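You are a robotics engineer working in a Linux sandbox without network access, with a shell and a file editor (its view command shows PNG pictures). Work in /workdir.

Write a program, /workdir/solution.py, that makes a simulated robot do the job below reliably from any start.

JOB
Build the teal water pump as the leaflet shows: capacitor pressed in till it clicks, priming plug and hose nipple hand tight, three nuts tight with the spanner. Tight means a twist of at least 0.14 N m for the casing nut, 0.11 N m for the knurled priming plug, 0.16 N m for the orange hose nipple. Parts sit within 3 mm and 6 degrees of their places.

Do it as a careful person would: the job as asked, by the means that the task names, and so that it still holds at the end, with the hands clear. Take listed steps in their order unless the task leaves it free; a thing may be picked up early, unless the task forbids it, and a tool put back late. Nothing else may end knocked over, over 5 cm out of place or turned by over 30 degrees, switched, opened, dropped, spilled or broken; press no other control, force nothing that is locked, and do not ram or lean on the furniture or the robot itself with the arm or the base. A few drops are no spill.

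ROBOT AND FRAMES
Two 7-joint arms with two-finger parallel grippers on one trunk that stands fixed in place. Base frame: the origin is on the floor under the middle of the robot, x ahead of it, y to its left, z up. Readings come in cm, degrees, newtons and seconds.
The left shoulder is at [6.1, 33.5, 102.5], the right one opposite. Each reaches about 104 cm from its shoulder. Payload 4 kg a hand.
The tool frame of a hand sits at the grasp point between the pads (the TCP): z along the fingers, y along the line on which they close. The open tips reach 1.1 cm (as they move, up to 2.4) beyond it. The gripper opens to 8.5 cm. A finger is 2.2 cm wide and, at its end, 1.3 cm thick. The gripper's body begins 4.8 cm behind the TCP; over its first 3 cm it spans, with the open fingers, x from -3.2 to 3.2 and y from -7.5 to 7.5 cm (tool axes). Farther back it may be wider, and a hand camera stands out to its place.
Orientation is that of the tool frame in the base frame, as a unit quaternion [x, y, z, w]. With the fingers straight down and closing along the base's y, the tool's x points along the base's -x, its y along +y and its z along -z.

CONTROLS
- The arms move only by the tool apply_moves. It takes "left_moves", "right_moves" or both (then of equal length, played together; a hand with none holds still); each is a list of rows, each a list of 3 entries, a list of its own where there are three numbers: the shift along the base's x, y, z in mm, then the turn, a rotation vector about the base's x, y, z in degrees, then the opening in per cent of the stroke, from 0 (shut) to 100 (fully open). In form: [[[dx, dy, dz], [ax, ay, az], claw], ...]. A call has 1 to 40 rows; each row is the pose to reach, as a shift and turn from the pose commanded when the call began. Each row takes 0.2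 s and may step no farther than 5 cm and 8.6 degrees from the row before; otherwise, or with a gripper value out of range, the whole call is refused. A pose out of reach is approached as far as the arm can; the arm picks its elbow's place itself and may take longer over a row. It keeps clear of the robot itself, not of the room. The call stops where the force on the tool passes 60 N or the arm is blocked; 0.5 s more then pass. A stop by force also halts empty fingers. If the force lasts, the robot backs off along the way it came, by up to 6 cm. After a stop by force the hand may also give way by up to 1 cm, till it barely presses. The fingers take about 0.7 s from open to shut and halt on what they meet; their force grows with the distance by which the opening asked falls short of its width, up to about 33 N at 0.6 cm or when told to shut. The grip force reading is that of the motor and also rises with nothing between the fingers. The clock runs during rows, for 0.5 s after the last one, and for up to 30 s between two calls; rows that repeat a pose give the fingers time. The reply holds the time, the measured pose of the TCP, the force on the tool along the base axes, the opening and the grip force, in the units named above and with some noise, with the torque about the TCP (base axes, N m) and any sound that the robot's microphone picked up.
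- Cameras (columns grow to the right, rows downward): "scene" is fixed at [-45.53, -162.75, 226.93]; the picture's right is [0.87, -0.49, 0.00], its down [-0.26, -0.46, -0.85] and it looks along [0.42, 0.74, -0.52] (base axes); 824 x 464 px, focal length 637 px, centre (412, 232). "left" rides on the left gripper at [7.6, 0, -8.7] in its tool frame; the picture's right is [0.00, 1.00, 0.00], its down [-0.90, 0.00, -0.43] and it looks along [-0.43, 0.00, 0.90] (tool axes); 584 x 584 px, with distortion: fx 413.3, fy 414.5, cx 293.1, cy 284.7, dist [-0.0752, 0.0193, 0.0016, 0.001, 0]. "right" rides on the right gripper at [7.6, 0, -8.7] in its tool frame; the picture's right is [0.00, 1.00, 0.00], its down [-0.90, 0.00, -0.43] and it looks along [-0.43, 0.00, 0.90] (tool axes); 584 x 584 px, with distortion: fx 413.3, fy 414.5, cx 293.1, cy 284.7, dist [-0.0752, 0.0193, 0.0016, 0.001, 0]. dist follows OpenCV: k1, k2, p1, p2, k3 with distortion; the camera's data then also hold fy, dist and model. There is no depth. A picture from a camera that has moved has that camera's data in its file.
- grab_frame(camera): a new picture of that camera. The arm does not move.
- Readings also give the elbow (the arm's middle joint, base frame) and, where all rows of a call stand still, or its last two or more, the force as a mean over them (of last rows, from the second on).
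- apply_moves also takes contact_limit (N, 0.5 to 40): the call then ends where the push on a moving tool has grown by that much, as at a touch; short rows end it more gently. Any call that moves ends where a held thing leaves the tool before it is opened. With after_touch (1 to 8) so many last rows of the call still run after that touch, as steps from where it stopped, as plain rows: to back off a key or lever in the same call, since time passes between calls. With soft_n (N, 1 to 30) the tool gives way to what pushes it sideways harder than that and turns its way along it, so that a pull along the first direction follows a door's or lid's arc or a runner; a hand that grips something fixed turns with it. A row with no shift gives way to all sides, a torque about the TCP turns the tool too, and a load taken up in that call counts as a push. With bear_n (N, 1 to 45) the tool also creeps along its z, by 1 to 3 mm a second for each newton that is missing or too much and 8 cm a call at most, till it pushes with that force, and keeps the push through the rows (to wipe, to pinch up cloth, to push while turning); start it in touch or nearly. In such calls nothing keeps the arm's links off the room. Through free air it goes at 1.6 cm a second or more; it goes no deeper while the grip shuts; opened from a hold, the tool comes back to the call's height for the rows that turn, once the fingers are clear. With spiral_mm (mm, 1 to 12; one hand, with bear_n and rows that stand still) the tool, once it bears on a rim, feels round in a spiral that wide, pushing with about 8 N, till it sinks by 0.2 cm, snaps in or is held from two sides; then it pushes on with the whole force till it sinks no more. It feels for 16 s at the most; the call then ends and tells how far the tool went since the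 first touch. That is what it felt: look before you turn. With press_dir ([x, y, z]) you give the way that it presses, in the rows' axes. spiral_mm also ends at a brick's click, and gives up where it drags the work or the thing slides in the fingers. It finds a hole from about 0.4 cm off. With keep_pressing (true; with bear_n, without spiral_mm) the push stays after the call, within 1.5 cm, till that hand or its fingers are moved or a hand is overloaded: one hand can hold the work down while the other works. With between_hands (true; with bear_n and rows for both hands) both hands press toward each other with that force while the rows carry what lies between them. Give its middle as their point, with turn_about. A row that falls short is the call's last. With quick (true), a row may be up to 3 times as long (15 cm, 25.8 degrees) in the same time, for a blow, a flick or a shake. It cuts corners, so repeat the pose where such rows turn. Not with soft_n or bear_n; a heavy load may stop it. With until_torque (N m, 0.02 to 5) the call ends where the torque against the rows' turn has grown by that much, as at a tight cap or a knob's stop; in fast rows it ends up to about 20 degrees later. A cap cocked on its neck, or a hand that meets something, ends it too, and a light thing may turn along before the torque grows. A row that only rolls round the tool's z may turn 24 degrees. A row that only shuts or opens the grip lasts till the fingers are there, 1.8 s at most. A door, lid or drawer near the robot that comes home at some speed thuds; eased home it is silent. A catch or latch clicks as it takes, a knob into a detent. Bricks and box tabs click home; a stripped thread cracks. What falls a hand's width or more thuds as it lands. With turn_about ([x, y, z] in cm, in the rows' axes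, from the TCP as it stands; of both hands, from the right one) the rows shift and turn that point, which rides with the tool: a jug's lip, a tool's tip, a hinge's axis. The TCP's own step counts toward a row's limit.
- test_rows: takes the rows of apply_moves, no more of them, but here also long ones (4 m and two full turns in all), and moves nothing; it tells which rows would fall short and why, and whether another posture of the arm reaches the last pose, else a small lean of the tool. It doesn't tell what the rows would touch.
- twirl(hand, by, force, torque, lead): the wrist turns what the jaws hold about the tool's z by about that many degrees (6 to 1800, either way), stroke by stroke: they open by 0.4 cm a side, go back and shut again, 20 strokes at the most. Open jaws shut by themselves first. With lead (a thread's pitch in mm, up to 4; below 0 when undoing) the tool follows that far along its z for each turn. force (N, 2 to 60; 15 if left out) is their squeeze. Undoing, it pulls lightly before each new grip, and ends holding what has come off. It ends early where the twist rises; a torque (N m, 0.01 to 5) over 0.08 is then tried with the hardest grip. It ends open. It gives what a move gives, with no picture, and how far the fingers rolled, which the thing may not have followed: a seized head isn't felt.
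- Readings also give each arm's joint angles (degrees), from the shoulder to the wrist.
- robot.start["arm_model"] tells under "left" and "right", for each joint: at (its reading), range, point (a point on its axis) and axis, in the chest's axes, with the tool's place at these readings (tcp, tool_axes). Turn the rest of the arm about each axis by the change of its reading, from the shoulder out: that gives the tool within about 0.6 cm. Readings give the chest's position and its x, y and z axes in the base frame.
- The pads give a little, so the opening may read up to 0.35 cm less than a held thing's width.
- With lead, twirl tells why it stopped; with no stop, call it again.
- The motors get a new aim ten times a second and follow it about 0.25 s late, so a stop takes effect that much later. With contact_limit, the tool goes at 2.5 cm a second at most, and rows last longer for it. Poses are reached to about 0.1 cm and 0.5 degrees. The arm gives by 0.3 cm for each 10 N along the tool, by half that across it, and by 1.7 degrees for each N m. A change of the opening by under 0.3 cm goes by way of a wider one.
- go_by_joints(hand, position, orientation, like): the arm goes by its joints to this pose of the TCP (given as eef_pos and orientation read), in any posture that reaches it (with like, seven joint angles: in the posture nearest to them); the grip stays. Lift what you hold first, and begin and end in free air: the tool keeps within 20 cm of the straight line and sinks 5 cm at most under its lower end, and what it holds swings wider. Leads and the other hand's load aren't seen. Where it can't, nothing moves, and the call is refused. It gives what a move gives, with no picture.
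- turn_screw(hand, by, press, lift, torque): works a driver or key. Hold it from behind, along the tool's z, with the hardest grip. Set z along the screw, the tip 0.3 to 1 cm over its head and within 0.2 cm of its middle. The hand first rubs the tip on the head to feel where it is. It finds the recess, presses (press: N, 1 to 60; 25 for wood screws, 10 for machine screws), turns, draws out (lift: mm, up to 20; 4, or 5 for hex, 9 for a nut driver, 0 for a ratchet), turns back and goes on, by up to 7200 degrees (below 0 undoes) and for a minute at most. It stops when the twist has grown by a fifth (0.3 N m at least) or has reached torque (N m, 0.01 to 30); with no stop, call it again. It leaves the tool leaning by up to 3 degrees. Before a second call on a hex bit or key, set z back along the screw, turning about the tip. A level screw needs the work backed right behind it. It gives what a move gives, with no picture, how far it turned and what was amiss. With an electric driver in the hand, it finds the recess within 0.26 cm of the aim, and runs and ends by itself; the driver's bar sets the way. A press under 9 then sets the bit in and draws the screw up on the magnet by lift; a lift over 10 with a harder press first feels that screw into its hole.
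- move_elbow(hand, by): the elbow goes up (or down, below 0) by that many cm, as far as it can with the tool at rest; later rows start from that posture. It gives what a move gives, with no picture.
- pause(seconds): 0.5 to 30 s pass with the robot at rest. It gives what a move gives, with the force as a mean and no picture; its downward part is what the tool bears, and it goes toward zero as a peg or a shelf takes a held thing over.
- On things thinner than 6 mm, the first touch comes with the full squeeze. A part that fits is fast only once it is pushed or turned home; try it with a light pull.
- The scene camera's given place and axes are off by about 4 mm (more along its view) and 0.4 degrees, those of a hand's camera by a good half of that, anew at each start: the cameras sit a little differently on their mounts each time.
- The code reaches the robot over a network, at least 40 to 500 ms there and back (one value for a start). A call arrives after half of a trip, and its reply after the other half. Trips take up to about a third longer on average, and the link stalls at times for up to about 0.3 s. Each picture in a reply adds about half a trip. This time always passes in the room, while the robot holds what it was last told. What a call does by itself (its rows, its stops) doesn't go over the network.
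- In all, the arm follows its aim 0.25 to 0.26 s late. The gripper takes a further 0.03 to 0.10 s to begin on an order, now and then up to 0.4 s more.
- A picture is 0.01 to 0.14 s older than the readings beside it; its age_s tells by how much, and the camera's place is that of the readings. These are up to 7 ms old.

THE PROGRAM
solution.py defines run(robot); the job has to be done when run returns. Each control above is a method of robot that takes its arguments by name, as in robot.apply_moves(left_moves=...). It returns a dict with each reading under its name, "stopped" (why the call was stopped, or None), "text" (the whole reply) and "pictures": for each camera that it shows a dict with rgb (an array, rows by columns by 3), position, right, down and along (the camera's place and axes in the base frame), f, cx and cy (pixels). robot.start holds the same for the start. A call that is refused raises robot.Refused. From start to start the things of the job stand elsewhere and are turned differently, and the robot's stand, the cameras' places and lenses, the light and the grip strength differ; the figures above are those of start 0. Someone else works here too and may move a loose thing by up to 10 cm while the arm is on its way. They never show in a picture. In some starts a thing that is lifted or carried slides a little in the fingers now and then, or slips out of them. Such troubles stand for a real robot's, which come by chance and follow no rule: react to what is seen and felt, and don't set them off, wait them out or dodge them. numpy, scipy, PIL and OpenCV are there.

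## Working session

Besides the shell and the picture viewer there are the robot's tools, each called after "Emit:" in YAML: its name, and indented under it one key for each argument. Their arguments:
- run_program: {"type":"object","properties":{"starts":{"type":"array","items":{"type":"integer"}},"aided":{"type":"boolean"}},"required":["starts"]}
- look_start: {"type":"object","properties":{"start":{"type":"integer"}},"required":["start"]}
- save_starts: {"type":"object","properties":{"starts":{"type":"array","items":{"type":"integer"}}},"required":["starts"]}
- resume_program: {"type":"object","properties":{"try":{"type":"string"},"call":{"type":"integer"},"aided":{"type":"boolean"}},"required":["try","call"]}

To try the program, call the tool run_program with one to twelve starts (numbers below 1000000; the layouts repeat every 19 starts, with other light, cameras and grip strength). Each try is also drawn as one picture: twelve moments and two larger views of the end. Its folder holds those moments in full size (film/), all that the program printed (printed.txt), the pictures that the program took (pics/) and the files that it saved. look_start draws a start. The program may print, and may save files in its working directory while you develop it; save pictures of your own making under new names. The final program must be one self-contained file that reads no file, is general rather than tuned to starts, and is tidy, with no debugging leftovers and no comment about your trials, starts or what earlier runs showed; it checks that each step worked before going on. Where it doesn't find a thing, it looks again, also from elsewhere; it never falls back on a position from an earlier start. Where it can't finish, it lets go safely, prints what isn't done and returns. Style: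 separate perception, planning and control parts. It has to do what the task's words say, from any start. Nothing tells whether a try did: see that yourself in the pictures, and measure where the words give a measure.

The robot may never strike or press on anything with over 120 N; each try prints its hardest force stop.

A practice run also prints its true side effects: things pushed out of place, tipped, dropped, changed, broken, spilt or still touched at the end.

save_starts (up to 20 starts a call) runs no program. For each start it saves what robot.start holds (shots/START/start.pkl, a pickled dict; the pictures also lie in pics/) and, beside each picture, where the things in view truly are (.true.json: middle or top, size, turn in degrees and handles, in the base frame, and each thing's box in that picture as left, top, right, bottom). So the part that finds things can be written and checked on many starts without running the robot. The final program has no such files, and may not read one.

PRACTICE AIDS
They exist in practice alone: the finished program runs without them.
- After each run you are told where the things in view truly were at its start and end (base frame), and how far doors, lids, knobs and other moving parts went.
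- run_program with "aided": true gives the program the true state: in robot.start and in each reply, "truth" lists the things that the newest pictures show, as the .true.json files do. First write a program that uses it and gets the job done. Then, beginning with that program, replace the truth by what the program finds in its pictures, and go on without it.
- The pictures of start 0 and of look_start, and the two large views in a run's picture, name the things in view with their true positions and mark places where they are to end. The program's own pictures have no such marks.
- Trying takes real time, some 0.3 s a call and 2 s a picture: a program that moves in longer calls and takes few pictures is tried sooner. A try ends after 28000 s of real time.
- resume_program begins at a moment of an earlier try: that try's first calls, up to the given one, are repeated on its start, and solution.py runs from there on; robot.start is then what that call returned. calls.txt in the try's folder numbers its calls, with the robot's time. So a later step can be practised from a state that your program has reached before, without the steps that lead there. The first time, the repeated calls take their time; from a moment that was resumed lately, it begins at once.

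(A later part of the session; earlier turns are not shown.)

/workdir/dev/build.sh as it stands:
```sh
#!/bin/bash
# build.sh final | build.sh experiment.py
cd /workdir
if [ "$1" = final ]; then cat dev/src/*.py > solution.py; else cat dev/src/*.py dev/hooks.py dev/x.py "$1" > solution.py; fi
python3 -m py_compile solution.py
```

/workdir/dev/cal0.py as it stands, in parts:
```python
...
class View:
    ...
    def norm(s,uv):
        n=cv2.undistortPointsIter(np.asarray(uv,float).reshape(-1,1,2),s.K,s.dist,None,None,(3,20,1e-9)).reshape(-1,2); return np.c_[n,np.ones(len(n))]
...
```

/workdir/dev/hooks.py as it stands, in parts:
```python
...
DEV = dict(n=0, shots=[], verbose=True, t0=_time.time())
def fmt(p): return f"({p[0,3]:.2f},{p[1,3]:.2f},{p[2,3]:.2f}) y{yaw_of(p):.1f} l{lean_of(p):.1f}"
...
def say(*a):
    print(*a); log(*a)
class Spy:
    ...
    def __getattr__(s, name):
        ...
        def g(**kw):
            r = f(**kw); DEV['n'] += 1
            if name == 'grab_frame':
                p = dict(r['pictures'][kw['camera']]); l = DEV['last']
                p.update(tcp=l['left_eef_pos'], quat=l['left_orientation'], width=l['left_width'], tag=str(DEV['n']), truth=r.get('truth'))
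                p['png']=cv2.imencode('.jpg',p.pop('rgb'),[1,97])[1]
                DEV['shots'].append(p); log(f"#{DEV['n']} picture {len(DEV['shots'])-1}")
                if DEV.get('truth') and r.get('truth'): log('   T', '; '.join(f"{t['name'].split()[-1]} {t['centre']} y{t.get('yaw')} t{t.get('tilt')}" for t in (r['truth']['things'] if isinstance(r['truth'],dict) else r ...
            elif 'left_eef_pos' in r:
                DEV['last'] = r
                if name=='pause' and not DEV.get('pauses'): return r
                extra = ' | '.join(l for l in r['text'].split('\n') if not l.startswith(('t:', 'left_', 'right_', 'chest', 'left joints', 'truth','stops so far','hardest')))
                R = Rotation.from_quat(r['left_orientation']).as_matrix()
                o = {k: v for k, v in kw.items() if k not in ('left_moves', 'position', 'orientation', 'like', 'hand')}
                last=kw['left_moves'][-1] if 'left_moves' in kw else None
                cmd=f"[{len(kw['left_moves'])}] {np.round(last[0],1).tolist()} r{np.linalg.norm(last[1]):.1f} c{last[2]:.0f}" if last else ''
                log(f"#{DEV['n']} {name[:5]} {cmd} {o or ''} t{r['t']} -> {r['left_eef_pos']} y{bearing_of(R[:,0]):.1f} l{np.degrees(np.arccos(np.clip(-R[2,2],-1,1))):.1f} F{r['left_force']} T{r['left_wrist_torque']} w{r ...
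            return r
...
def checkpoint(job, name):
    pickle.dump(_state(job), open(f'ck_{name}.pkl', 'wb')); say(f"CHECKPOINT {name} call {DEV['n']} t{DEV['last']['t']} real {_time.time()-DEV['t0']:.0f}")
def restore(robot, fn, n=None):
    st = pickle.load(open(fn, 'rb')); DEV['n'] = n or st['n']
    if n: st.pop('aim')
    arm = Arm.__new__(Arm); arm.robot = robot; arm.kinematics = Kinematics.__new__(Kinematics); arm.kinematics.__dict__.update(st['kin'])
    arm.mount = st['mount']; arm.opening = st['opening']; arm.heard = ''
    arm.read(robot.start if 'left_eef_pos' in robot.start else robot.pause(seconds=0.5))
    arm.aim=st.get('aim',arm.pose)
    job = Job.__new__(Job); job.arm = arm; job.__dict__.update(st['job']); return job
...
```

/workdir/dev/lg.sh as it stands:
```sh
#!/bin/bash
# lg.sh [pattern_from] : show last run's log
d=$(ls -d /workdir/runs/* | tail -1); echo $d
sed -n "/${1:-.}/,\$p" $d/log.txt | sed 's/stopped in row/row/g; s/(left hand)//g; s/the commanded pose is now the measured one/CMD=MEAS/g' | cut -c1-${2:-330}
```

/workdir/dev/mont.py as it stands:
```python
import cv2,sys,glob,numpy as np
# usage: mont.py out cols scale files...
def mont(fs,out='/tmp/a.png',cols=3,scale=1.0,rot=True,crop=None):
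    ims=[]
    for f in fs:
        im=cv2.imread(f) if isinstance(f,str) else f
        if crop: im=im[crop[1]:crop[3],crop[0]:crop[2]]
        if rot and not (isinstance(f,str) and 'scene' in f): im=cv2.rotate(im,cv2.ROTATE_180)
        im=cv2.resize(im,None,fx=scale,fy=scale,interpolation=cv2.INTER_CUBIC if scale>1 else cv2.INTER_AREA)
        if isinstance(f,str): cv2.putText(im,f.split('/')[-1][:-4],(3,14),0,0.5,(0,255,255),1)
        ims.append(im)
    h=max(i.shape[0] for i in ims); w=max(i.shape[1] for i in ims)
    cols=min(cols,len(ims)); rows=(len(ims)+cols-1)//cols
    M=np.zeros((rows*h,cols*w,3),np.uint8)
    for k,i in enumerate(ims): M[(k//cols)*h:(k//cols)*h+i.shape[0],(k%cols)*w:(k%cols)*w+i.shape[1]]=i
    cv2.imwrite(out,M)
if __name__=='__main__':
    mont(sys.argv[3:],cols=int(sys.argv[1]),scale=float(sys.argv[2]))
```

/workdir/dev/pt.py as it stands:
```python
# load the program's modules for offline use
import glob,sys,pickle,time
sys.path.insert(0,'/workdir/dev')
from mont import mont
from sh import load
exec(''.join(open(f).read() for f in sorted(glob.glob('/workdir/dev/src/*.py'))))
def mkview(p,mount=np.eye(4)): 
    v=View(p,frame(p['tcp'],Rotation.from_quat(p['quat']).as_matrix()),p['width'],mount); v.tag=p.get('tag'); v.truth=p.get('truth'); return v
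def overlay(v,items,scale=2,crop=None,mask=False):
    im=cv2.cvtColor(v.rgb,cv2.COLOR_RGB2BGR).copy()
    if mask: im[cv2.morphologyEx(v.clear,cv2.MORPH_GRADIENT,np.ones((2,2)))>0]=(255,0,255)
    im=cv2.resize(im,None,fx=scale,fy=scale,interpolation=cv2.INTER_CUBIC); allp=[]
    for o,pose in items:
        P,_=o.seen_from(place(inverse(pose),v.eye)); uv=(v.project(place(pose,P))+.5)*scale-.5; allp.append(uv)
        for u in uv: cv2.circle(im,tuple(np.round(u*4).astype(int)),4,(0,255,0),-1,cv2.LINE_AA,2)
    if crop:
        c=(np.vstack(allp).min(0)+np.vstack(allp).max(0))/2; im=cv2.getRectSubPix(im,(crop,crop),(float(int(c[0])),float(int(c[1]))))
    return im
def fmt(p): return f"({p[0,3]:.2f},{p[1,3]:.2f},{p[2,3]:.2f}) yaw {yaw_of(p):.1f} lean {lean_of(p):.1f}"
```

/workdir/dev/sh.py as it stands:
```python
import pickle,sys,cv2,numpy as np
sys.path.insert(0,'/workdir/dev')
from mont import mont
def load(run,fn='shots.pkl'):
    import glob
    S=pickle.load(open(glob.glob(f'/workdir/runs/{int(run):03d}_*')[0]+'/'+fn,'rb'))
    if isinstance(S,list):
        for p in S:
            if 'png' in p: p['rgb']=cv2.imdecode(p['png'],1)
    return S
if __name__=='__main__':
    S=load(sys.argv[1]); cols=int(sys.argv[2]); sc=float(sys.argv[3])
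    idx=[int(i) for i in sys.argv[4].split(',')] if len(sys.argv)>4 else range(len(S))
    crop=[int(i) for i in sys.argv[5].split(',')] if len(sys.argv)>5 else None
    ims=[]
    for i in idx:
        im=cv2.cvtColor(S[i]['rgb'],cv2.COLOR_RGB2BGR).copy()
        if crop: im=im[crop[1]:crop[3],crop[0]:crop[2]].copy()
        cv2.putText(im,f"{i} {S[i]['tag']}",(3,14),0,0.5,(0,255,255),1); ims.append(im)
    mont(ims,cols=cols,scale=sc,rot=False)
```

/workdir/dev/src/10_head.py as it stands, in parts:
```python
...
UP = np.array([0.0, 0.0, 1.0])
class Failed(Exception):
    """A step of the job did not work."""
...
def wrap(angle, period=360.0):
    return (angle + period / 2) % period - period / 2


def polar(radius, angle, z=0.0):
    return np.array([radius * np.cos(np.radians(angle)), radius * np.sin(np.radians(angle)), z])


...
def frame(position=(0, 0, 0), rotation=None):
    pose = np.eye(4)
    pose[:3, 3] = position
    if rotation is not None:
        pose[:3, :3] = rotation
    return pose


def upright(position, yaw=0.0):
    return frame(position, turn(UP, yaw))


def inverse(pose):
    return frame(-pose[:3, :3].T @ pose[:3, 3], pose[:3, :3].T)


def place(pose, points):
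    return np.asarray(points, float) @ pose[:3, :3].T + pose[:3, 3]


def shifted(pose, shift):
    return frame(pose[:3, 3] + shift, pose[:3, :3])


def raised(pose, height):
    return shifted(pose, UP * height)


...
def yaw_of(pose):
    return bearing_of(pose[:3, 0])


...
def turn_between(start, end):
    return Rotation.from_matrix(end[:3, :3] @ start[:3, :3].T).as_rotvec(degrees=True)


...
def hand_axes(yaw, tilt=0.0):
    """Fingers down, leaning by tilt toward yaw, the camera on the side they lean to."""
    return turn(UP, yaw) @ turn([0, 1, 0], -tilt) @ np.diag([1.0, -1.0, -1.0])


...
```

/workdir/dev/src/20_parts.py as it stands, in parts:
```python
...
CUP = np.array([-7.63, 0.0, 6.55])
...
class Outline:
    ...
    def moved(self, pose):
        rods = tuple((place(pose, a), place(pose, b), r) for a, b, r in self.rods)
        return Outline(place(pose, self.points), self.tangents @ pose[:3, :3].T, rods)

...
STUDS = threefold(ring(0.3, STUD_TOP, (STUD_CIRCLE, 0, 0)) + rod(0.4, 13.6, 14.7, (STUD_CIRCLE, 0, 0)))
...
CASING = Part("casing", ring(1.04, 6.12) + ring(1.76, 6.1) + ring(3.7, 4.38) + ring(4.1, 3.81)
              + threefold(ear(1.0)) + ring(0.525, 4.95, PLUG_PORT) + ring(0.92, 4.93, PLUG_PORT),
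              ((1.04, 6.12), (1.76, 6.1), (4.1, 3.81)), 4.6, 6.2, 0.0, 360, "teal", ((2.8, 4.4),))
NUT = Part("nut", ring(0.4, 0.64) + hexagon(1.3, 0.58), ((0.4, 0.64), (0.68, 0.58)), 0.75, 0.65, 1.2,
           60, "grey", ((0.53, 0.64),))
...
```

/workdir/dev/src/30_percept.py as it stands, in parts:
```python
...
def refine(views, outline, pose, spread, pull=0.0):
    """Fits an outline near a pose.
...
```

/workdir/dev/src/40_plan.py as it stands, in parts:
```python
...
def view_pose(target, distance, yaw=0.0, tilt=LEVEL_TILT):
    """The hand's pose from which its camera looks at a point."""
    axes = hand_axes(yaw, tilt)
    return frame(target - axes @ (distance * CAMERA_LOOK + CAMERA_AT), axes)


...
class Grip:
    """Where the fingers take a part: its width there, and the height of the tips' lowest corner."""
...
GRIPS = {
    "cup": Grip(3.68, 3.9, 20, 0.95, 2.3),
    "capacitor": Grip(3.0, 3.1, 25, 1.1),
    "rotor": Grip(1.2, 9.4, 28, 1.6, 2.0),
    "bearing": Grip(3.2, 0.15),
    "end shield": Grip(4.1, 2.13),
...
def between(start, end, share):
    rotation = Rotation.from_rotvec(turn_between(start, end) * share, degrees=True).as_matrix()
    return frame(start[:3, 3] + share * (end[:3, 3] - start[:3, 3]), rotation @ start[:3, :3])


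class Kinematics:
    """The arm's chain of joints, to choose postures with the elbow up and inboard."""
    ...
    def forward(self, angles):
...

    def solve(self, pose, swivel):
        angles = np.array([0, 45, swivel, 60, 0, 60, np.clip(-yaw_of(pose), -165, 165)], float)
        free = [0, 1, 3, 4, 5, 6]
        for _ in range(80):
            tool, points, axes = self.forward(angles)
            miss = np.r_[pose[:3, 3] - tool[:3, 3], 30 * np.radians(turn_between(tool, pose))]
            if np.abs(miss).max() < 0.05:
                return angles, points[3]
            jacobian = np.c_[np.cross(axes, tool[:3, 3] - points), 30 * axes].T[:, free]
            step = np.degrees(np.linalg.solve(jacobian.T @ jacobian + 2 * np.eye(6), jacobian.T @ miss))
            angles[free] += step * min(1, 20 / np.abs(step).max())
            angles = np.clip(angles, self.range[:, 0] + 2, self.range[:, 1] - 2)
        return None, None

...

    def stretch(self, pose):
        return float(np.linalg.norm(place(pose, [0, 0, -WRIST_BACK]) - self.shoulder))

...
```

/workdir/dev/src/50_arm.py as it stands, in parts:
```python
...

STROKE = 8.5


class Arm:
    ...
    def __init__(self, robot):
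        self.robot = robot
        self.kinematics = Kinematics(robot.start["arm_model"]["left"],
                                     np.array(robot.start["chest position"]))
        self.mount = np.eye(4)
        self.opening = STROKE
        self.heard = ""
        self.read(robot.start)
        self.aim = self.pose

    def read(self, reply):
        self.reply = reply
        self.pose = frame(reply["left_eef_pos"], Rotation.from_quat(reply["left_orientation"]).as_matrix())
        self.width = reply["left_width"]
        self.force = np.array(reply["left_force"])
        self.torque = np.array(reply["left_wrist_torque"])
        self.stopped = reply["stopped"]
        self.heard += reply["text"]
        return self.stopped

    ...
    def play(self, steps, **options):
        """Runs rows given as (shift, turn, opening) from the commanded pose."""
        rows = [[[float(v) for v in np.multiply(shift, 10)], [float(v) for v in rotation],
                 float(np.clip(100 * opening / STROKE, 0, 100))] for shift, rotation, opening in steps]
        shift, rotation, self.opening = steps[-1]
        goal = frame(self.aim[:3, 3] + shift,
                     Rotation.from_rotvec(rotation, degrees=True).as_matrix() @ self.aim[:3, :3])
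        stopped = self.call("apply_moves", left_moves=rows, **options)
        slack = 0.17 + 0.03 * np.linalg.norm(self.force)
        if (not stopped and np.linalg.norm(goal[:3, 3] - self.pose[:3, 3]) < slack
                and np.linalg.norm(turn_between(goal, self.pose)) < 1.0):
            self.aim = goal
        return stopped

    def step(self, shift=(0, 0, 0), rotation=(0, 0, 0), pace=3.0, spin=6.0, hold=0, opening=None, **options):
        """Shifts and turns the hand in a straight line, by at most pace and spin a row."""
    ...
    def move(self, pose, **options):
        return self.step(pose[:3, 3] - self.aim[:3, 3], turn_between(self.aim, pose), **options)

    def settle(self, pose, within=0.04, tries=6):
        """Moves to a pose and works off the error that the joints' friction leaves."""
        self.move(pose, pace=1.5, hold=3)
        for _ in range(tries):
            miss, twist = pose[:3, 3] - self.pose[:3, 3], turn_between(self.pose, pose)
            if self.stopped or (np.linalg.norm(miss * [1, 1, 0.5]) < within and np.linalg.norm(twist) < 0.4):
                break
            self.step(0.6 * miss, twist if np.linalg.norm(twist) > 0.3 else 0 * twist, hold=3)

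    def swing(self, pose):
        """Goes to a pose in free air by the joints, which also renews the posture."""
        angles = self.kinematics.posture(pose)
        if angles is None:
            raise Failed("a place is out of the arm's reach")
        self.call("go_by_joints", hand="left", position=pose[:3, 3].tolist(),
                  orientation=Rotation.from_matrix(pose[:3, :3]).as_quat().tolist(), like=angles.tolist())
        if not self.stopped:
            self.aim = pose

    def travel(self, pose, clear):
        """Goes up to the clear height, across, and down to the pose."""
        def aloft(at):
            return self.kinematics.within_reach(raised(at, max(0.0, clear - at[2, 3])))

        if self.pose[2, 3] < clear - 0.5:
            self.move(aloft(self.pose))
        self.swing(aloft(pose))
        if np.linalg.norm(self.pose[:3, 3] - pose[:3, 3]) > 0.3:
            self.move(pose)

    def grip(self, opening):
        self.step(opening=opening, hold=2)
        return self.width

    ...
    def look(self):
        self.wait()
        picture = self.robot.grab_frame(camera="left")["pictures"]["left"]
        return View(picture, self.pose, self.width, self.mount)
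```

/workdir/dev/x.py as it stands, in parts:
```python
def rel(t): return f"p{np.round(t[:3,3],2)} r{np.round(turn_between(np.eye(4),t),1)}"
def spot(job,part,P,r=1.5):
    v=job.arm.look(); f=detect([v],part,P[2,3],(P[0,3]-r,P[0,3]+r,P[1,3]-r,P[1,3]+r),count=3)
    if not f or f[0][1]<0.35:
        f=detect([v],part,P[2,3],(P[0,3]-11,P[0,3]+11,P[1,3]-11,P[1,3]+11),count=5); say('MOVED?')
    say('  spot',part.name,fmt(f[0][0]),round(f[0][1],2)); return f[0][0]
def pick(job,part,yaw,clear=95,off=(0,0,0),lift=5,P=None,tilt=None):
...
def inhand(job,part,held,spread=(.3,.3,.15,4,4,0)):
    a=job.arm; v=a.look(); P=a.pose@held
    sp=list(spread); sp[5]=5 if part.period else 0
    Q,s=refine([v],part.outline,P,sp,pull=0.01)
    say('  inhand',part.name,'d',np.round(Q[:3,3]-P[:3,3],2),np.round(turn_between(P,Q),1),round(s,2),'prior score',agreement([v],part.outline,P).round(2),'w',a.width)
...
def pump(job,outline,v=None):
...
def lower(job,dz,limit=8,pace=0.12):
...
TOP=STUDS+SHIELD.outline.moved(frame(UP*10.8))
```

View /tmp/a.png

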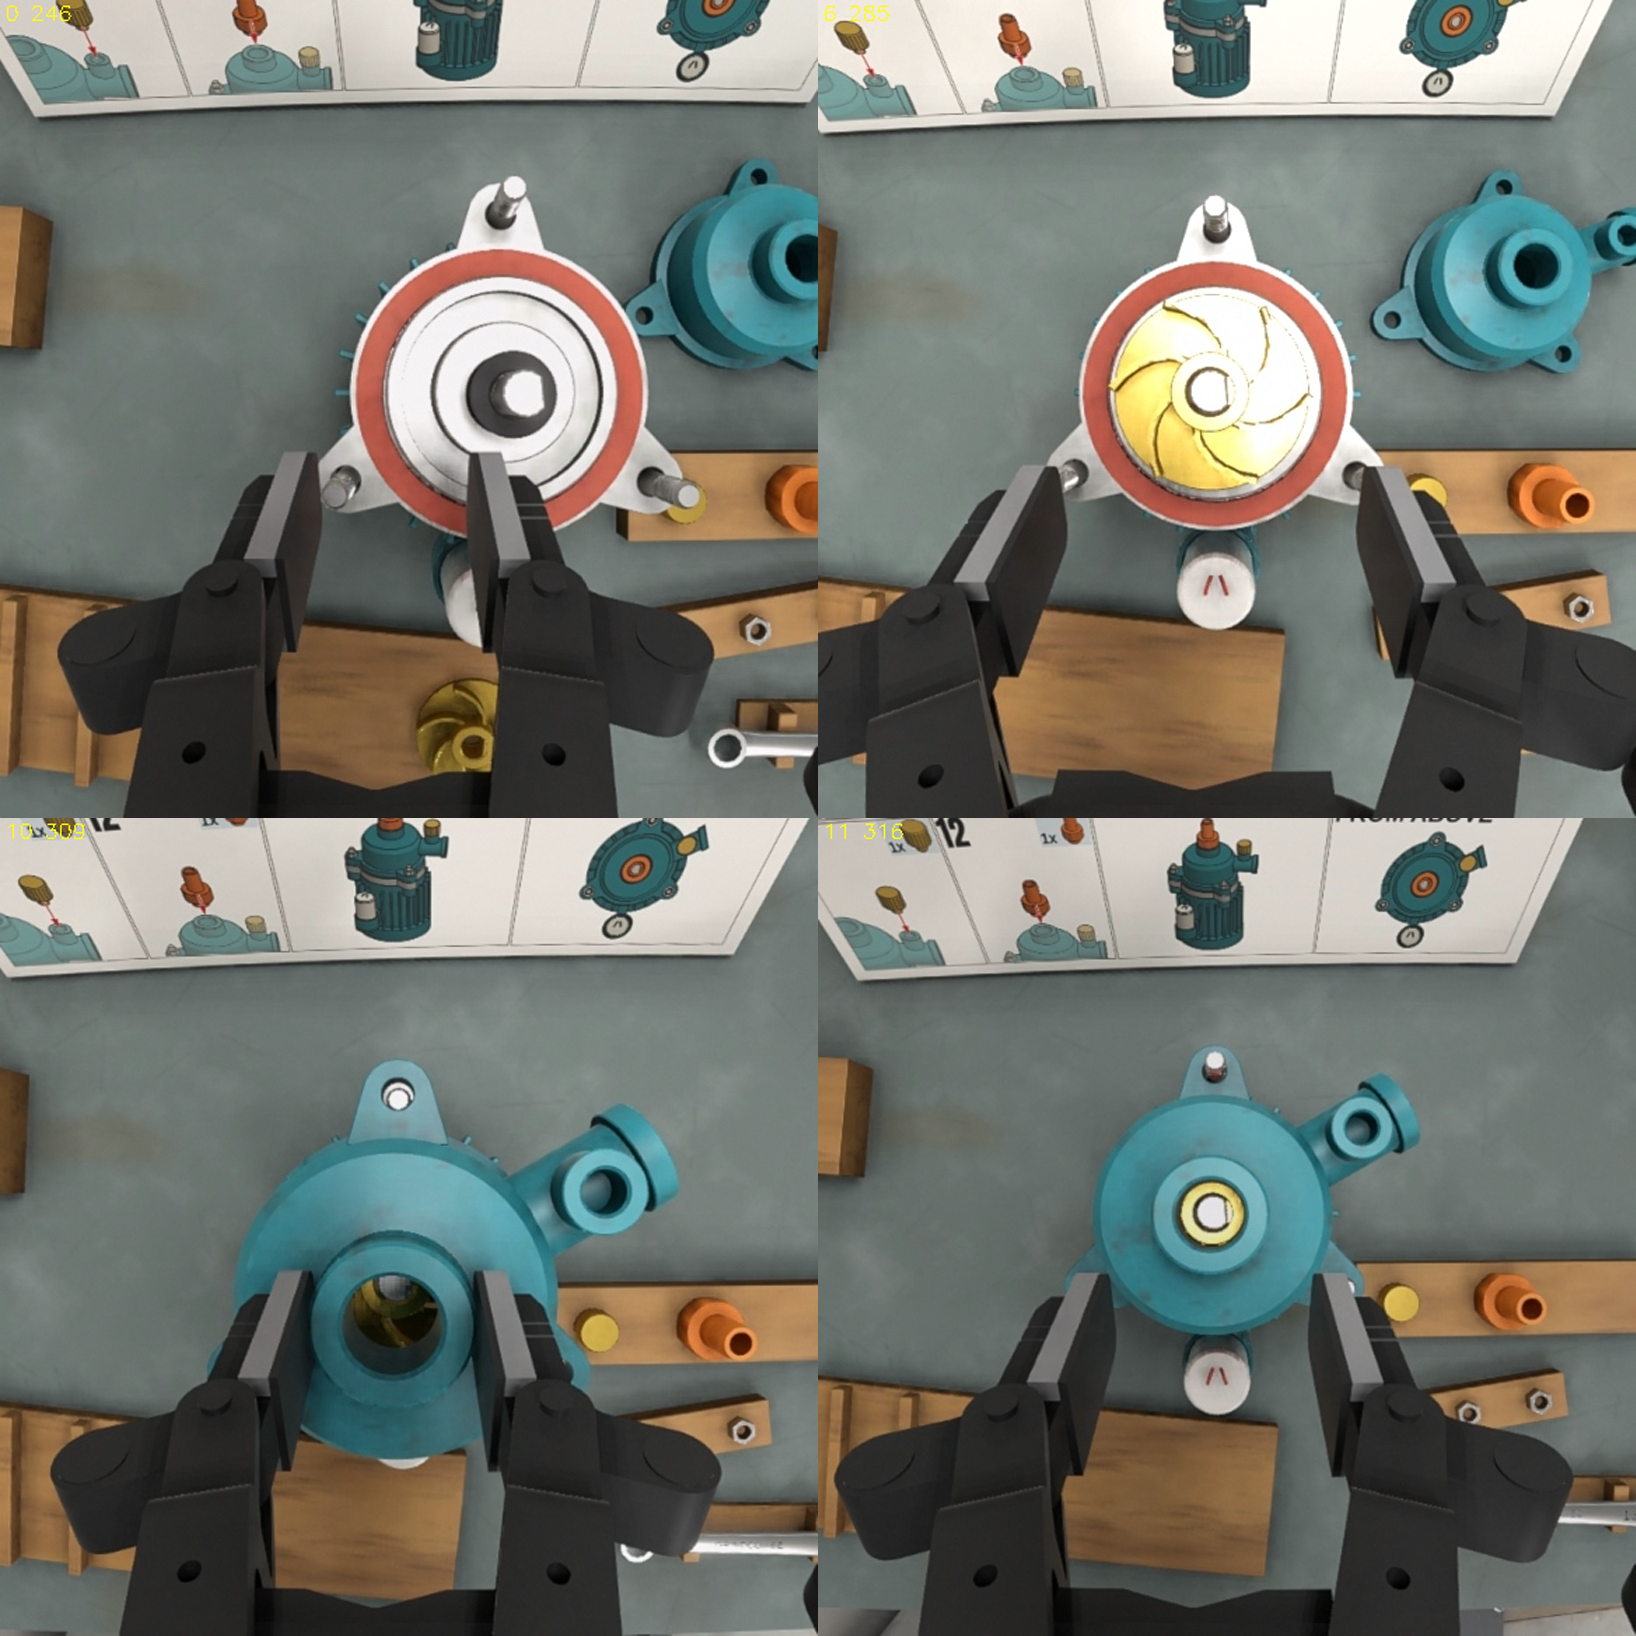

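```bash
cd /workdir
python3 - <<'E'
import pickle,numpy as np
s=pickle.load(open('/workdir/shots/0/start.pkl','rb')); print(s['arm_model']['left']['range'])
s=open('/workdir/dev/src/50_arm.py').read()
s=s.replace('''    def settle(self''','''    def follow(self, waypoints, **options):
        """Runs through (pose, opening) pairs, one to a row."""
        return self.play([(pose[:3, 3] - self.aim[:3, 3], turn_between(self.aim, pose), opening)
                          for pose, opening in waypoints], **options)

    def settle(self''')
open('/workdir/dev/src/50_arm.py','w').write(s)
E
cat >> dev/x.py <<'E'
FULL=STUDS+CASING.outline.moved(frame(UP*12.58))
def stud(H,ang,z=0): return place(H,polar(5.6,ang,z))
E
cat > dev/e.py <<'E'
def body(robot):
    job=restore(robot,'/workdir/runs/013_start0/ck_impeller.pkl'); a=job.arm; B=74.03
    DEV['truth']=['housing','casing']
    H=job.where['housing']; G=Grip(3.68,3.9,32,0.95,2.3); gp=lambda H:G.pose(place(H,CUP*[1,1,0]),yaw_of(H))
    a.travel(shifted(gp(H),(-3.5,0,6)),96); a.grip(6); a.look()
    a.move(gp(H),pace=1.5); a.grip(0); a.look()
    T=upright((70,37,H[2,3]),-60); c0=place(H,CUP*[1,1,0]); c1=place(T,CUP*[1,1,0]); W=[]
    for s in list(np.arange(1,31)/30)+[1,1]:
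        y=yaw_of(H)+(yaw_of(T)-yaw_of(H))*(1-(1-s)**1.5); c=c0+s*(c1-c0)
        W.append((G.pose(c,y),0))
    a.follow(W[:16]); a.follow(W[16:]); a.grip(6); a.move(shifted(a.aim,polar(3.5,120,6))); job.where['housing']=T
    a.travel(view_pose(T[:3,3]+UP*13,20,-30),96); v=a.look()
    H,s=refine([v],TOP,T,(1.5,1.5,0,0,0,12)); say(fmt(H),s); job.where['housing']=H; H=pump(job,TOP,v)
    checkpoint(job,'drag2')
    held,h2=pick(job,CASING,lambda P:yaw_of(P)+15,clear=97,lift=4)
    H=job.where['housing']; T=lambda z: H@frame(UP*z)@inverse(h2)
    a.travel(shifted(T(17.5),polar(-9,-45)),98); v=a.look(); H=pump(job,TOP,v)
    P=a.pose@h2; Q,s=refine([v],CASING.outline,P,(.3,.3,.1,2,2,3),pull=0.01); say(rel(inverse(P)@Q),s); h2=inverse(a.pose)@Q
    a.move(T(17.2));a.settle(T(15.3),0.06)
    lower(job,3.5,10); say('   ',fmt(inverse(H)@a.pose@h2))
    a.grip(4.5); a.step(UP*4); a.move(view_pose(H[:3,3]+UP*16,20,-30)); v=a.look(); H=pump(job,FULL,v)
    checkpoint(job,'casing')
    N=job.nuts[0]; say(fmt(N))
    yw=lambda P: wrap(yaw_of(P),60)
    G=GRIPS['nut']; gp=lambda P: G.pose(P[:3,3]+polar(0.6,yw(P)),yw(P))
    a.travel(raised(gp(N),3),98); a.grip(2.3); N=spot(job,NUT,N); a.move(raised(gp(N),1)); a.settle(gp(N),0.06); a.look(); a.grip(0)
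    held=inverse(a.pose)@N; a.step(UP*3,pace=1); held,h2=inhand(job,NUT,held,(.2,.2,.1,0,0,0))
    job.h2=h2; say(rel(h2))
    checkpoint(job,'nut_up')
E
dev/build.sh dev/e.py
```

```text
[[-175.0, 175.0], [-126.0, 126.0], [-175.0, 175.0], [2.0, 145.0], [-175.0, 175.0], [-117.0, 117.0], [-175.0, 175.0]]
```

Emit:
resume_program:
  try: "013_start0"
  call: 285
  aided: true

```text
start 0: the program ran to its end; ended at 445 s after 12 calls; force stops 0; side effects: pm housing is still touched; picture: runs/014_start0/film.png
truly, at the start (base frame, cm): teal pump housing middle [74.6, 29.9, 81.4], turned -90.0 degrees; pump rotor middle [80.2, 56.5, 82.3], turned -95.0 degrees; pump bearing middle [57.4, 43.0, 75.5], turned -96.0 degrees; end shield middle [74.0, 43.7, 75.3], turned -87.0 degrees; red gasket middle [58.3, 52.1, 76.1], turned -96.0 degrees; shaft seal middle [56.8, 37.0, 75.7], turned -96.0 degrees; brass impeller middle [56.1, 30.0, 75.7], turned -96.0 degrees; teal pump casing middle [80.5, 14.8, 77.1], turned -101.0 degrees; pump capacitor middle [68.5, 6.2, 78.7], turned -90.0 degrees; casing nut middle [60.9, 19.8, 75.5], turned -82.0 degrees; casing nut middle [61.5, 15.3, 75.5], turned -82.0 degrees; casing nut middle [62.1, 10.8, 75.5], turned -82.0 degrees; knurled priming plug middle [68.5, 19.9, 76.1], turned -90.0 degrees; orange hose nipple middle [68.5, 13.5, 77.2], turned -90.0 degrees; pump parts board middle [57.3, 42.2, 75.0], turned -96.0 degrees; spanner middle [55.3, 9.4, 75.8], turned -92.0 degrees
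truly, at the end (base frame, cm): teal pump housing middle [72.0, 31.1, 81.4], turned -102.0 degrees; end shield middle [74.3, 30.6, 86.1], turned -102.0 degrees; red gasket middle [73.3, 30.9, 86.5], turned -107.0 degrees; teal pump casing middle [80.5, 14.8, 77.1], turned -101.0 degrees; pump capacitor middle [66.0, 32.4, 81.3], turned -102.0 degrees; casing nut middle [60.9, 19.8, 75.5], turned -82.0 degrees; knurled priming plug middle [68.5, 19.9, 76.1], turned -90.0 degrees; pump parts board middle [57.3, 42.2, 75.0], turned -96.0 degrees; nut holder middle [61.5, 15.3, 74.7], turned -82.0 degrees; fittings holder middle [68.5, 12.7, 74.9], turned -90.0 degrees; spanner middle [55.3, 9.4, 75.8], turned -92.0 degrees; rotor rest middle [80.0, 56.4, 75.3], turned -95.0 degrees; leaflet middle [98.8, 32.6, 87.2], turned -89.0 degrees; red test lead middle [62.4, -5.2, 74.2]; red plug middle [75.5, -7.2, 74.6], turned -90.0 degrees; black test lead middle [62.4, -29.2, 74.2]
Traceback (most recent call last):
  File "solution.py", line 813, in dev_run
    try: body(spy)
         ~~~~^^^^^
  File "solution.py", line 884, in body
    a.follow(W[:16]); a.follow(W[16:]); a.grip(6); a.move(shifted(a.aim,polar(3.5,120,6))); job.where['housing']=T
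                      ~~~~~~~~^^^^^^^^
  File "solution.py", line 682, in follow
    return self.play([(pose[:3, 3] - self.aim[:3, 3], turn_between(self.aim, pose), opening)
           ~~~~~~~~~^^^^^^^^^^^^^^^^^^^^^^^^^^^^^^^^^^^^^^^^^^^^^^^^^^^^^^^^^^^^^^^^^^^^^^^^
  File "solution.py", line 661, in play
    stopped = self.call("apply_moves", left_moves=rows, **options)
  File "solution.py", line 649, in call
    stopped = self.read(getattr(self.robot, control)(**arguments))
                        ~~~~~~~~~~~~~~~~~~~~~~~~~~~~^^^^^^^^^^^^^
  File "solution.py", line 780, in g
    r = f(**kw); DEV['n'] += 1
Refused: row 1 steps farther than a row can; nothing moved

real 65 calls 296
```

```bash
cd /workdir; dev/lg.sh . 200 | grep -v "^   T"; python3 dev/sh.py 14 3 1.0 1,2,5,7,8,9
```

```text
/workdir/runs/014_start0
#286 apply [1] [-0.6,0.2,10.7] r0.4 c76  t431.2 -> [70.45,30.34,95.93] y-0.2 l25.2 F[0.6,0.5,-0.1] T[-0.02,0.03,0.0] w6.56 g0.0 q3,4=9,83 
#287 go_by   t433.1 -> [61.93,30.38,96.07] y-0.2 l32.0 F[-0.3,0.6,-0.1] T[-0.02,0.01,-0.02] w6.56 g0.0 q3,4=9,108 
#288 apply [4] [0.0,0.0,-95.1] r0.0 c76  t434.5 -> [62.01,30.39,86.39] y-0.2 l31.9 F[0.6,-0.9,0.4] T[-0.02,0.0,0.03] w6.56 g0.1 q3,4=4,114 
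#289 apply [3] [0.0,0.0,0.0] r0.0 c71  t436.2 -> [62.0,30.4,86.4] y-0.2 l31.9 F[0.3,0.3,-1.5] T[0.02,0.03,0.0] w6.03 g0.0 q3,4=4,114 
#291 picture 0
#292 apply [5] [35.0,0.0,-60.0] r0.0 c71  t438.9 -> [65.31,30.35,80.43] y-0.2 l31.8 F[-0.5,-0.3,0.2] T[0.01,-0.02,0.04] w6.03 g0.0 q3,4=2,110 
#293 apply [3] [0.0,0.0,0.0] r0.0 c0  t440.7 -> [65.33,30.39,80.46] y-0.3 l31.9 F[-0.4,-0.5,-0.1] T[0.32,0.0,0.23] w3.64 g32.6 q3,4=2,110 
#295 picture 1
#296 apply [16] [2.1,75.2,0.0] r40.5 c0  t444.5 -> [65.29,32.91,80.58] y-24.2 l31.8 F[-1.3,5.6,-4.3] T[-0.53,0.12,0.4] w3.65 g31.0 q3,4=-26,105 the left upper arm leant on something,up to 62 N | row 9
Traceback (most recent call last):
  File "solution.py", line 813, in dev_run
    try: body(spy)
         ~~~~^^^^^
  File "solution.py", line 884, in body
    a.follow(W[:16]); a.follow(W[16:]); a.grip(6); a.move(shifted(a.aim,polar(3.5,120,6))); job.where['housing']=T
                      ~~~~~~~~^^^^^^^^
  File "solution.py", line 682, in follow
    return self.play([(pose[:3, 3] - self.aim[:3, 3], turn_between(self.aim, pose), opening)
           ~~~~~~~~~^^^^^^^^^^^^^^^^^^^^^^^^^^^^^^^^^^^^^^^^^^^^^^^^^^^^^^^^^^^^^^^^^^^^^^^^
  File "solution.py", line 661, in play
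    stopped = self.call("apply_moves", left_moves=rows, **options)
  File "solution.py", line 649, in call
    stopped = self.read(getattr(self.robot, control)(**arguments))
                        ~~~~~~~~~~~~~~~~~~~~~~~~~~~~^^^^^^^^^^^^^
  File "solution.py", line 780, in g
    r = f(**kw); DEV['n'] += 1
Refused: row 1 steps farther than a row can; nothing moved

real 65 calls 296Traceback (most recent call last):
  File "/workdir/dev/sh.py", line 17, in <module>
    im=cv2.cvtColor(S[i]['rgb'],cv2.COLOR_RGB2BGR).copy()
                    ~^^^
IndexError: list index out of range
```

```bash
cd /workdir; dev/lg.sh '#296' 900 | head -3; ls runs/014*/film; tail -5 runs/014*/calls.txt | cut -c1-400; python3 - <<'E'
import cv2,glob
f=sorted(glob.glob('/workdir/runs/014*/film/*'))
print(f); im=cv2.imread([x for x in f if x.endswith(('png','jpg'))][-1]); print(im.shape)
E
```

```text
/workdir/runs/014_start0
#296 apply [16] [2.1,75.2,0.0] r40.5 c0  t444.5 -> [65.29,32.91,80.58] y-24.2 l31.8 F[-1.3,5.6,-4.3] T[-0.53,0.12,0.4] w3.65 g31.0 q3,4=-26,105 the left upper arm leant on something,up to 62 N | row 9 : the arm was blocked (upper arm on something outside); CMD=MEAS
Traceback (most recent call last):
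00_377s.png
01_377s.png
02_397s.png
03_397s.png
04_397s.png
05_421s.png
06_421s.png
07_445s.png
08_445s.png
09_445s.png
10_445s.png
11_445s.png
292 438.9 s apply_moves
293 440.7 s apply_moves
294 441.8 s pause
295 441.8 s grab_frame
296 444.5 s apply_moves
['/workdir/runs/014_start0/film/00_377s.png', '/workdir/runs/014_start0/film/01_377s.png', '/workdir/runs/014_start0/film/02_397s.png', '/workdir/runs/014_start0/film/03_397s.png', '/workdir/runs/014_start0/film/04_397s.png', '/workdir/runs/014_start0/film/05_421s.png', '/workdir/runs/014_start0/film/06_421s.png', '/workdir/runs/014_start0/film/07_445s.png', '/workdir/runs/014_start0/film/08_445s.png', '/workdir/runs/014_start0/film/09_445s.png', '/workdir/runs/014_start0/film/10_445s.png', '/workdir/runs/014_start0/film/11_445s.png']
(400, 640, 3)
```

View /workdir/runs/014_start0/film.png

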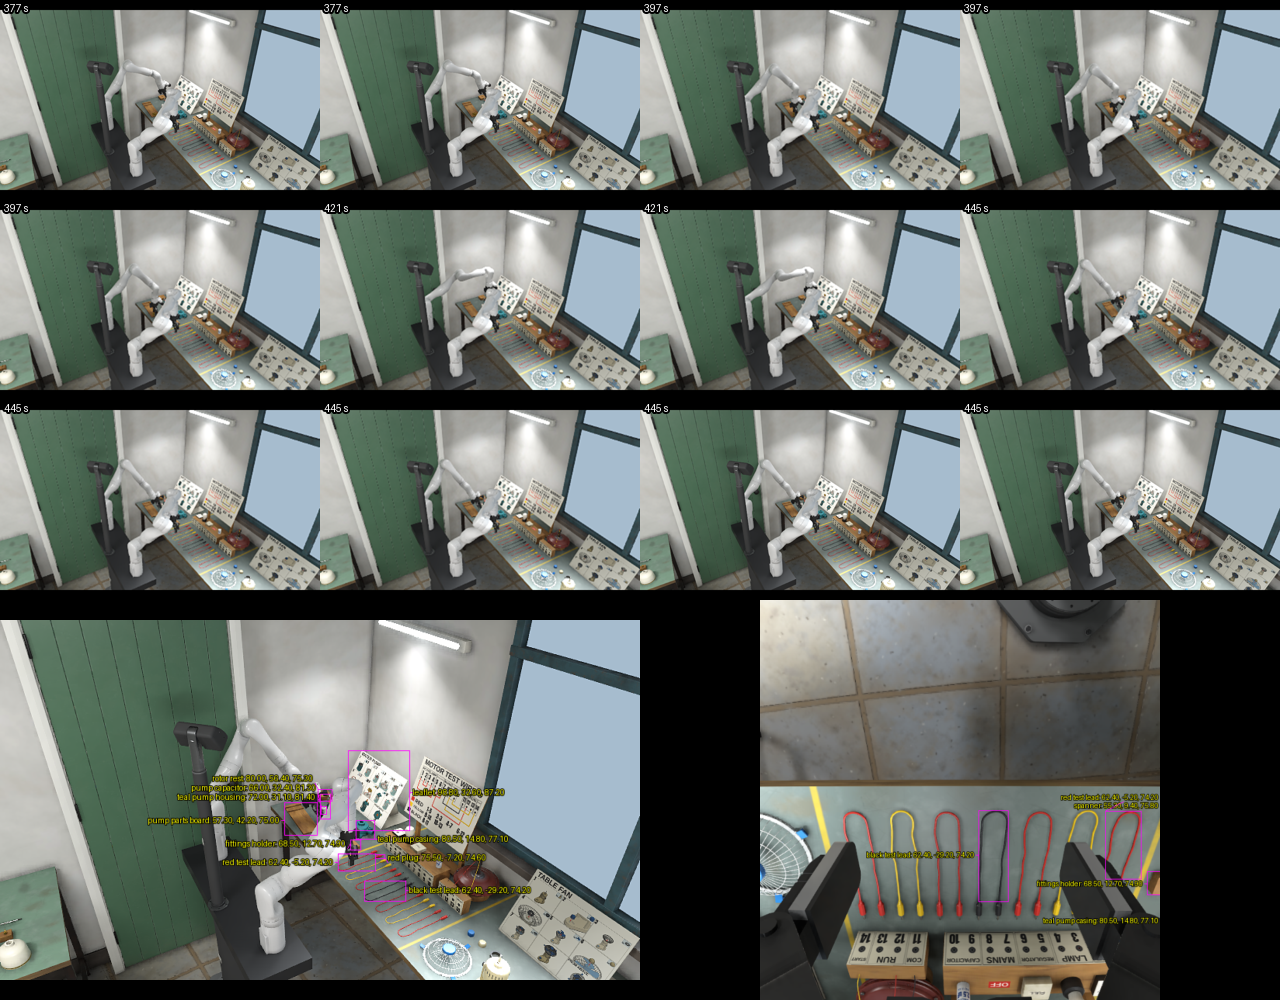

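```bash
cd /workdir; cat > /tmp/t.py <<'E'
exec(open('dev/pt.py').read())
s=pickle.load(open('shots/0/start.pkl','rb')); K=Kinematics(s['arm_model']['left'],np.array(s['chest position']))
def track(q,goal,n=30,W=np.ones(7),bias=0):
    start=K.forward(q)[0]; q=q.copy()
    for k in range(1,n+1):
        pose=between(start,goal,k/n)
        for _ in range(2):
            tool,points,axes=K.forward(q)
            miss=np.r_[pose[:3,3]-tool[:3,3],30*np.radians(turn_between(tool,pose))]
            J=np.c_[np.cross(axes,tool[:3,3]-points),30*axes].T
            q+=np.degrees(W*(J.T@np.linalg.solve((J*W)@J.T+1*np.eye(6),miss)))
    return q
def P(x,y,z,yaw,t): return frame((x,y,z),hand_axes(yaw,t))
for name,seq,q3 in (('14',[P(61.93,30.38,96.07,0,32),P(62,30.4,86.4,0,32),P(65.3,30.35,80.43,0,32),P(65.29,32.91,80.58,-24.2,32)],9),
    ('12',[P(54.26,52.12,96,90,0),P(54.17,52.1,82.1,90,0),P(54.3,52.1,78,90,0),P(54.3,52,96,90,0)],31),
    ('13',[P(56.09,30,96,-6.7,0),P(56.03,29.94,82.47,-6.5,0),P(56.24,30,78,-14.2,0)],9),
    ('13b',[P(70.6,30.3,93.4,0,25.4),P(70.6,33.47,93.4,0,25.4),P(70.6,27.14,93.4,0,25.4)],9),
    ('12b',[P(53,30,96,0,25.7),P(53,30,79,0,25.7),P(56.45,30,82,0,-10)],11)):
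    q,e=K.solve(seq[0],q3); print(name,q.round(0),e.round(0))
    for g in seq[1:]:
        q=track(q,g); print('   ',q.round(0),K.forward(q)[1][3].round(0))
E
python3 /tmp/t.py
```

```text
14 [ 10.  21.   9. 108.  -5.  20.   1.] [ 21.  31. 142.]
    [  7.  31.   4. 114.  -7.   3.   3.] [ 28.  31. 138.]
    [  5.  41.   2. 110.  -7.  -3.   3.] [ 34.  31. 134.]
    [-27.  46. -27. 105.  14.   5.  22.] [ 33.  47. 132.]
12 [ -4.  34.  31.  79. -18.  72. -54.] [ 30.  35. 137.]
    [ -6.  44.  27.  90. -24.  52. -49.] [ 35.  36. 133.]
    [ -7.  48.  25.  91. -26.  47. -48.] [ 37.  37. 131.]
    [ -4.  34.  31.  79. -18.  72. -54.] [ 30.  35. 137.]
13 [ 9. 30.  9. 82. -5. 68.  7.] [ 27.  30. 139.]
    [ 8. 40.  8. 93. -7. 48.  9.] [ 33.  30. 135.]
    [ 6. 44.  5. 94. -5. 42. 15.] [ 35.  30. 132.]
13b [ 8. 35.  9. 85. -7. 35.  3.] [ 30.  30. 137.]
    [ 4. 35.  7. 85. -8. 35.  7.] [ 30.  32. 137.]
    [13. 35. 11. 85. -6. 35. -1.] [ 30.  28. 137.]
12b [ 14.  12.  11. 116.  -2.  26.  -2.] [ 15.  31. 144.]
    [  7.  35.   2. 127.  -5.  -8.   1.] [ 30.  31. 137.]
    [ 6. 47.  5. 80. -5. 63.  0.] [ 37.  30. 131.]
```

```bash
cd /workdir
python3 - <<'E'
s=open('/workdir/dev/src/40_plan.py').read()
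a=s.index('    def solve(self'); b=s.index('    def stretch')
s=s[:a]+'''    def correction(self, angles, pose, joints):
        """The least change of some joints that brings the tool to a pose, and the miss before it."""
        tool, points, axes = self.forward(angles)
        miss = np.r_[pose[:3, 3] - tool[:3, 3], 30 * np.radians(turn_between(tool, pose))]
        jacobian = np.c_[np.cross(axes, tool[:3, 3] - points), 30 * axes].T * joints
        step = np.degrees(jacobian.T @ np.linalg.solve(jacobian @ jacobian.T + 2 * np.eye(6), miss))
        return step * min(1, 20 / (np.abs(step).max() + 1e-9)), np.abs(miss).max()

    def solve(self, pose, swivel):
        angles = np.array([0, 45, swivel, 60, 0, 60, np.clip(-yaw_of(pose), -165, 165)], float)
        for _ in range(80):
            step, miss = self.correction(angles, pose, np.arange(7) != 2)
            if miss < 0.05:
                return angles
            angles = np.clip(angles + step, self.range[:, 0] + 2, self.range[:, 1] - 2)
        return None

    def elbow_swing(self, angles, poses):
        """How far the elbow gets outboard of the shoulder while the tool goes through the poses."""
        here, points, _ = self.forward(angles)
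        widest = points[3, 1]
        for pose in poses:
            count = 1 + int(np.linalg.norm(turn_between(here, pose)) / 5 + np.linalg.norm((pose - here)[:3, 3]) / 2)
            for k in range(count):
                angles = angles + self.correction(angles, between(here, pose, (k + 1) / count), 1)[0]
            here = pose
            widest = max(widest, self.forward(angles)[1][3, 1])
        return widest - self.shoulder[1]

    def posture(self, pose, ahead=()):
        """Joint angles for a pose that keep the elbow inboard, also through the poses ahead."""
        for swivel in range(10, 80, 10):
            angles = self.solve(pose, swivel)
            if angles is not None and self.elbow_swing(angles, ahead) < 3.0:
                return angles
        return None

'''+s[b:]
open('/workdir/dev/src/40_plan.py','w').write(s)
s=open('/workdir/dev/src/50_arm.py').read()
s=s.replace('def swing(self, pose):','def swing(self, pose, ahead=()):').replace('posture(pose)','posture(pose, ahead)')
s=s.replace('def travel(self, pose, clear):','def travel(self, pose, clear, ahead=()):').replace('self.swing(aloft(pose))','self.swing(aloft(pose), [pose, *ahead])')
s=s.replace('''        self.width = reply["left_width"]
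''','''        self.width = reply["left_width"]
        self.angles = np.array(reply["left_joint angles"])
''')
s=s.replace('''        shift, rotation, self.opening = steps[-1]
        goal = frame(self.aim[:3, 3] + shift,
                     Rotation.from_rotvec(rotation, degrees=True).as_matrix() @ self.aim[:3, :3])
''','''        poses = [frame(self.aim[:3, 3] + shift,
                       Rotation.from_rotvec(rotation, degrees=True).as_matrix() @ self.aim[:3, :3])
                 for shift, rotation, _ in steps]
        if self.kinematics.elbow_swing(self.angles, poses) > ELBOW_ROOM:
            raise Failed("the elbow would swing out too far")
        goal, self.opening = poses[-1], steps[-1][2]
''').replace('STROKE = 8.5\n','STROKE = 8.5\nELBOW_ROOM = 8.0\n')
open('/workdir/dev/src/50_arm.py','w').write(s)
s=open('/workdir/dev/hooks.py').read()
s=s.replace("""q3,4={r['left_joint angles'][2]:.0f},{r['left_joint angles'][3]:.0f}""","""q3,4={r['left_joint angles'][2]:.0f},{r['left_joint angles'][3]:.0f} e{r['left_elbow'][1]:.0f}""")
open('/workdir/dev/hooks.py','w').write(s)
s=open('/workdir/dev/e.py').read()
a=s.index("    H=job.where['housing']; G="); b=s.index("    a.travel(view_pose(T")
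s=s[:a]+'''    H=job.where['housing']; G=Grip(3.68,3.9,29,0.95,2.3); gp=lambda H:G.pose(place(H,CUP*[1,1,0]),yaw_of(H)+22)
    T=upright((70,36.5,H[2,3]),-60); c0=place(H,CUP*[1,1,0]); c1=place(T,CUP*[1,1,0]); W=[]
    for s in list(np.arange(1,31)/30)+[1,1]:
        y=yaw_of(H)+(yaw_of(T)-yaw_of(H))*(1-(1-s)**1.5); c=c0+s*(c1-c0)
        W.append((G.pose(c,y+22),0))
    a.travel(gp(H)@frame((0,0,-7)),96,[gp(H)]+[w[0] for w in W[::4]]); a.grip(5.5); a.look()
    a.move(gp(H),pace=1.5); a.grip(0); a.look()
    a.follow(W); a.look(); a.grip(5.5); a.move(a.aim@frame((0,0,-7))); job.where['housing']=T
'''+s[b:]
open('/workdir/dev/e.py','w').write(s)
E
dev/build.sh dev/e.py
```

```text
(no output)
```

Emit:
resume_program:
  try: "013_start0"
  call: 285
  aided: true

```text
start 0: the program ran to its end; ended at 431 s after 1 calls; force stops 0; side effects: none; picture: runs/015_start0/film.png
truly, at the start (base frame, cm): teal pump housing middle [74.6, 29.9, 81.4], turned -90.0 degrees; pump rotor middle [80.2, 56.5, 82.3], turned -95.0 degrees; pump bearing middle [57.4, 43.0, 75.5], turned -96.0 degrees; end shield middle [74.0, 43.7, 75.3], turned -87.0 degrees; red gasket middle [58.3, 52.1, 76.1], turned -96.0 degrees; shaft seal middle [56.8, 37.0, 75.7], turned -96.0 degrees; brass impeller middle [56.1, 30.0, 75.7], turned -96.0 degrees; teal pump casing middle [80.5, 14.8, 77.1], turned -101.0 degrees; pump capacitor middle [68.5, 6.2, 78.7], turned -90.0 degrees; casing nut middle [60.9, 19.8, 75.5], turned -82.0 degrees; casing nut middle [61.5, 15.3, 75.5], turned -82.0 degrees; casing nut middle [62.1, 10.8, 75.5], turned -82.0 degrees; knurled priming plug middle [68.5, 19.9, 76.1], turned -90.0 degrees; orange hose nipple middle [68.5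, 13.5, 77.2], turned -90.0 degrees; pump parts board middle [57.3, 42.2, 75.0], turned -96.0 degrees; spanner middle [55.3, 9.4, 75.8], turned -92.0 degrees
truly, at the end (base frame, cm): teal pump housing middle [72.3, 30.3, 81.4], turned -90.0 degrees; pump rotor middle [73.7, 30.3, 83.7], turned -86.0 degrees; end shield middle [74.7, 30.3, 86.1], turned -90.0 degrees; red gasket middle [73.7, 30.4, 86.5], turned -96.0 degrees; brass impeller middle [73.7, 30.3, 89.5], turned -86.0 degrees; teal pump casing middle [80.5, 14.8, 77.1], turned -101.0 degrees; pump capacitor middle [66.1, 30.4, 81.3], turned -90.0 degrees; casing nut middle [62.1, 10.8, 75.5], turned -82.0 degrees; knurled priming plug middle [68.5, 19.9, 76.1], turned -90.0 degrees; orange hose nipple middle [68.5, 13.5, 77.2], turned -90.0 degrees; fittings holder middle [68.5, 12.7, 74.9], turned -90.0 degrees; nut holder middle [61.5, 15.3, 74.7], turned -82.0 degrees; pump parts board middle [57.3, 42.2, 75.0], turned -96.0 degrees; leaflet middle [98.8, 32.6, 87.2], turned -89.0 degrees; spanner middle [55.3, 9.4, 75.8], turned -92.0 degrees; rotor rest middle [80.0, 56.4, 75.3], turned -95.0 degrees
Traceback (most recent call last):
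  File "solution.py", line 834, in dev_run
    try: body(spy)
         ~~~~^^^^^
  File "solution.py", line 903, in body
    a.travel(gp(H)@frame((0,0,-7)),96,[gp(H)]+[w[0] for w in W[::4]]); a.grip(5.5); a.look()
    ~~~~~~~~^^^^^^^^^^^^^^^^^^^^^^^^^^^^^^^^^^^^^^^^^^^^^^^^^^^^^^^^^
  File "solution.py", line 732, in travel
    self.swing(aloft(pose), [pose, *ahead])
    ~~~~~~~~~~^^^^^^^^^^^^^^^^^^^^^^^^^^^^^
  File "solution.py", line 719, in swing
    raise Failed("a place is out of the arm's reach")
<run_path>.Failed: a place is out of the arm's reach

real 2 calls 286
```

```bash
cd /workdir; dev/lg.sh . 220 | grep -v "^   T"
```

```text
/workdir/runs/015_start0
#286 apply [1] [-0.5,0.1,10.7] r0.4 c76  t431.3 -> [70.45,30.35,95.91] y-0.2 l25.2 F[-0.1,0.6,-0.4] T[-0.04,-0.01,0.0] w6.56 g0.1 q3,4=9,83 e30 
Traceback (most recent call last):
  File "solution.py", line 834, in dev_run
    try: body(spy)
         ~~~~^^^^^
  File "solution.py", line 903, in body
    a.travel(gp(H)@frame((0,0,-7)),96,[gp(H)]+[w[0] for w in W[::4]]); a.grip(5.5); a.look()
    ~~~~~~~~^^^^^^^^^^^^^^^^^^^^^^^^^^^^^^^^^^^^^^^^^^^^^^^^^^^^^^^^^
  File "solution.py", line 732, in travel
    self.swing(aloft(pose), [pose, *ahead])
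    ~~~~~~~~~~^^^^^^^^^^^^^^^^^^^^^^^^^^^^^
  File "solution.py", line 719, in swing
    raise Failed("a place is out of the arm's reach")
<run_path>.Failed: a place is out of the arm's reach

real 2 calls 286
```

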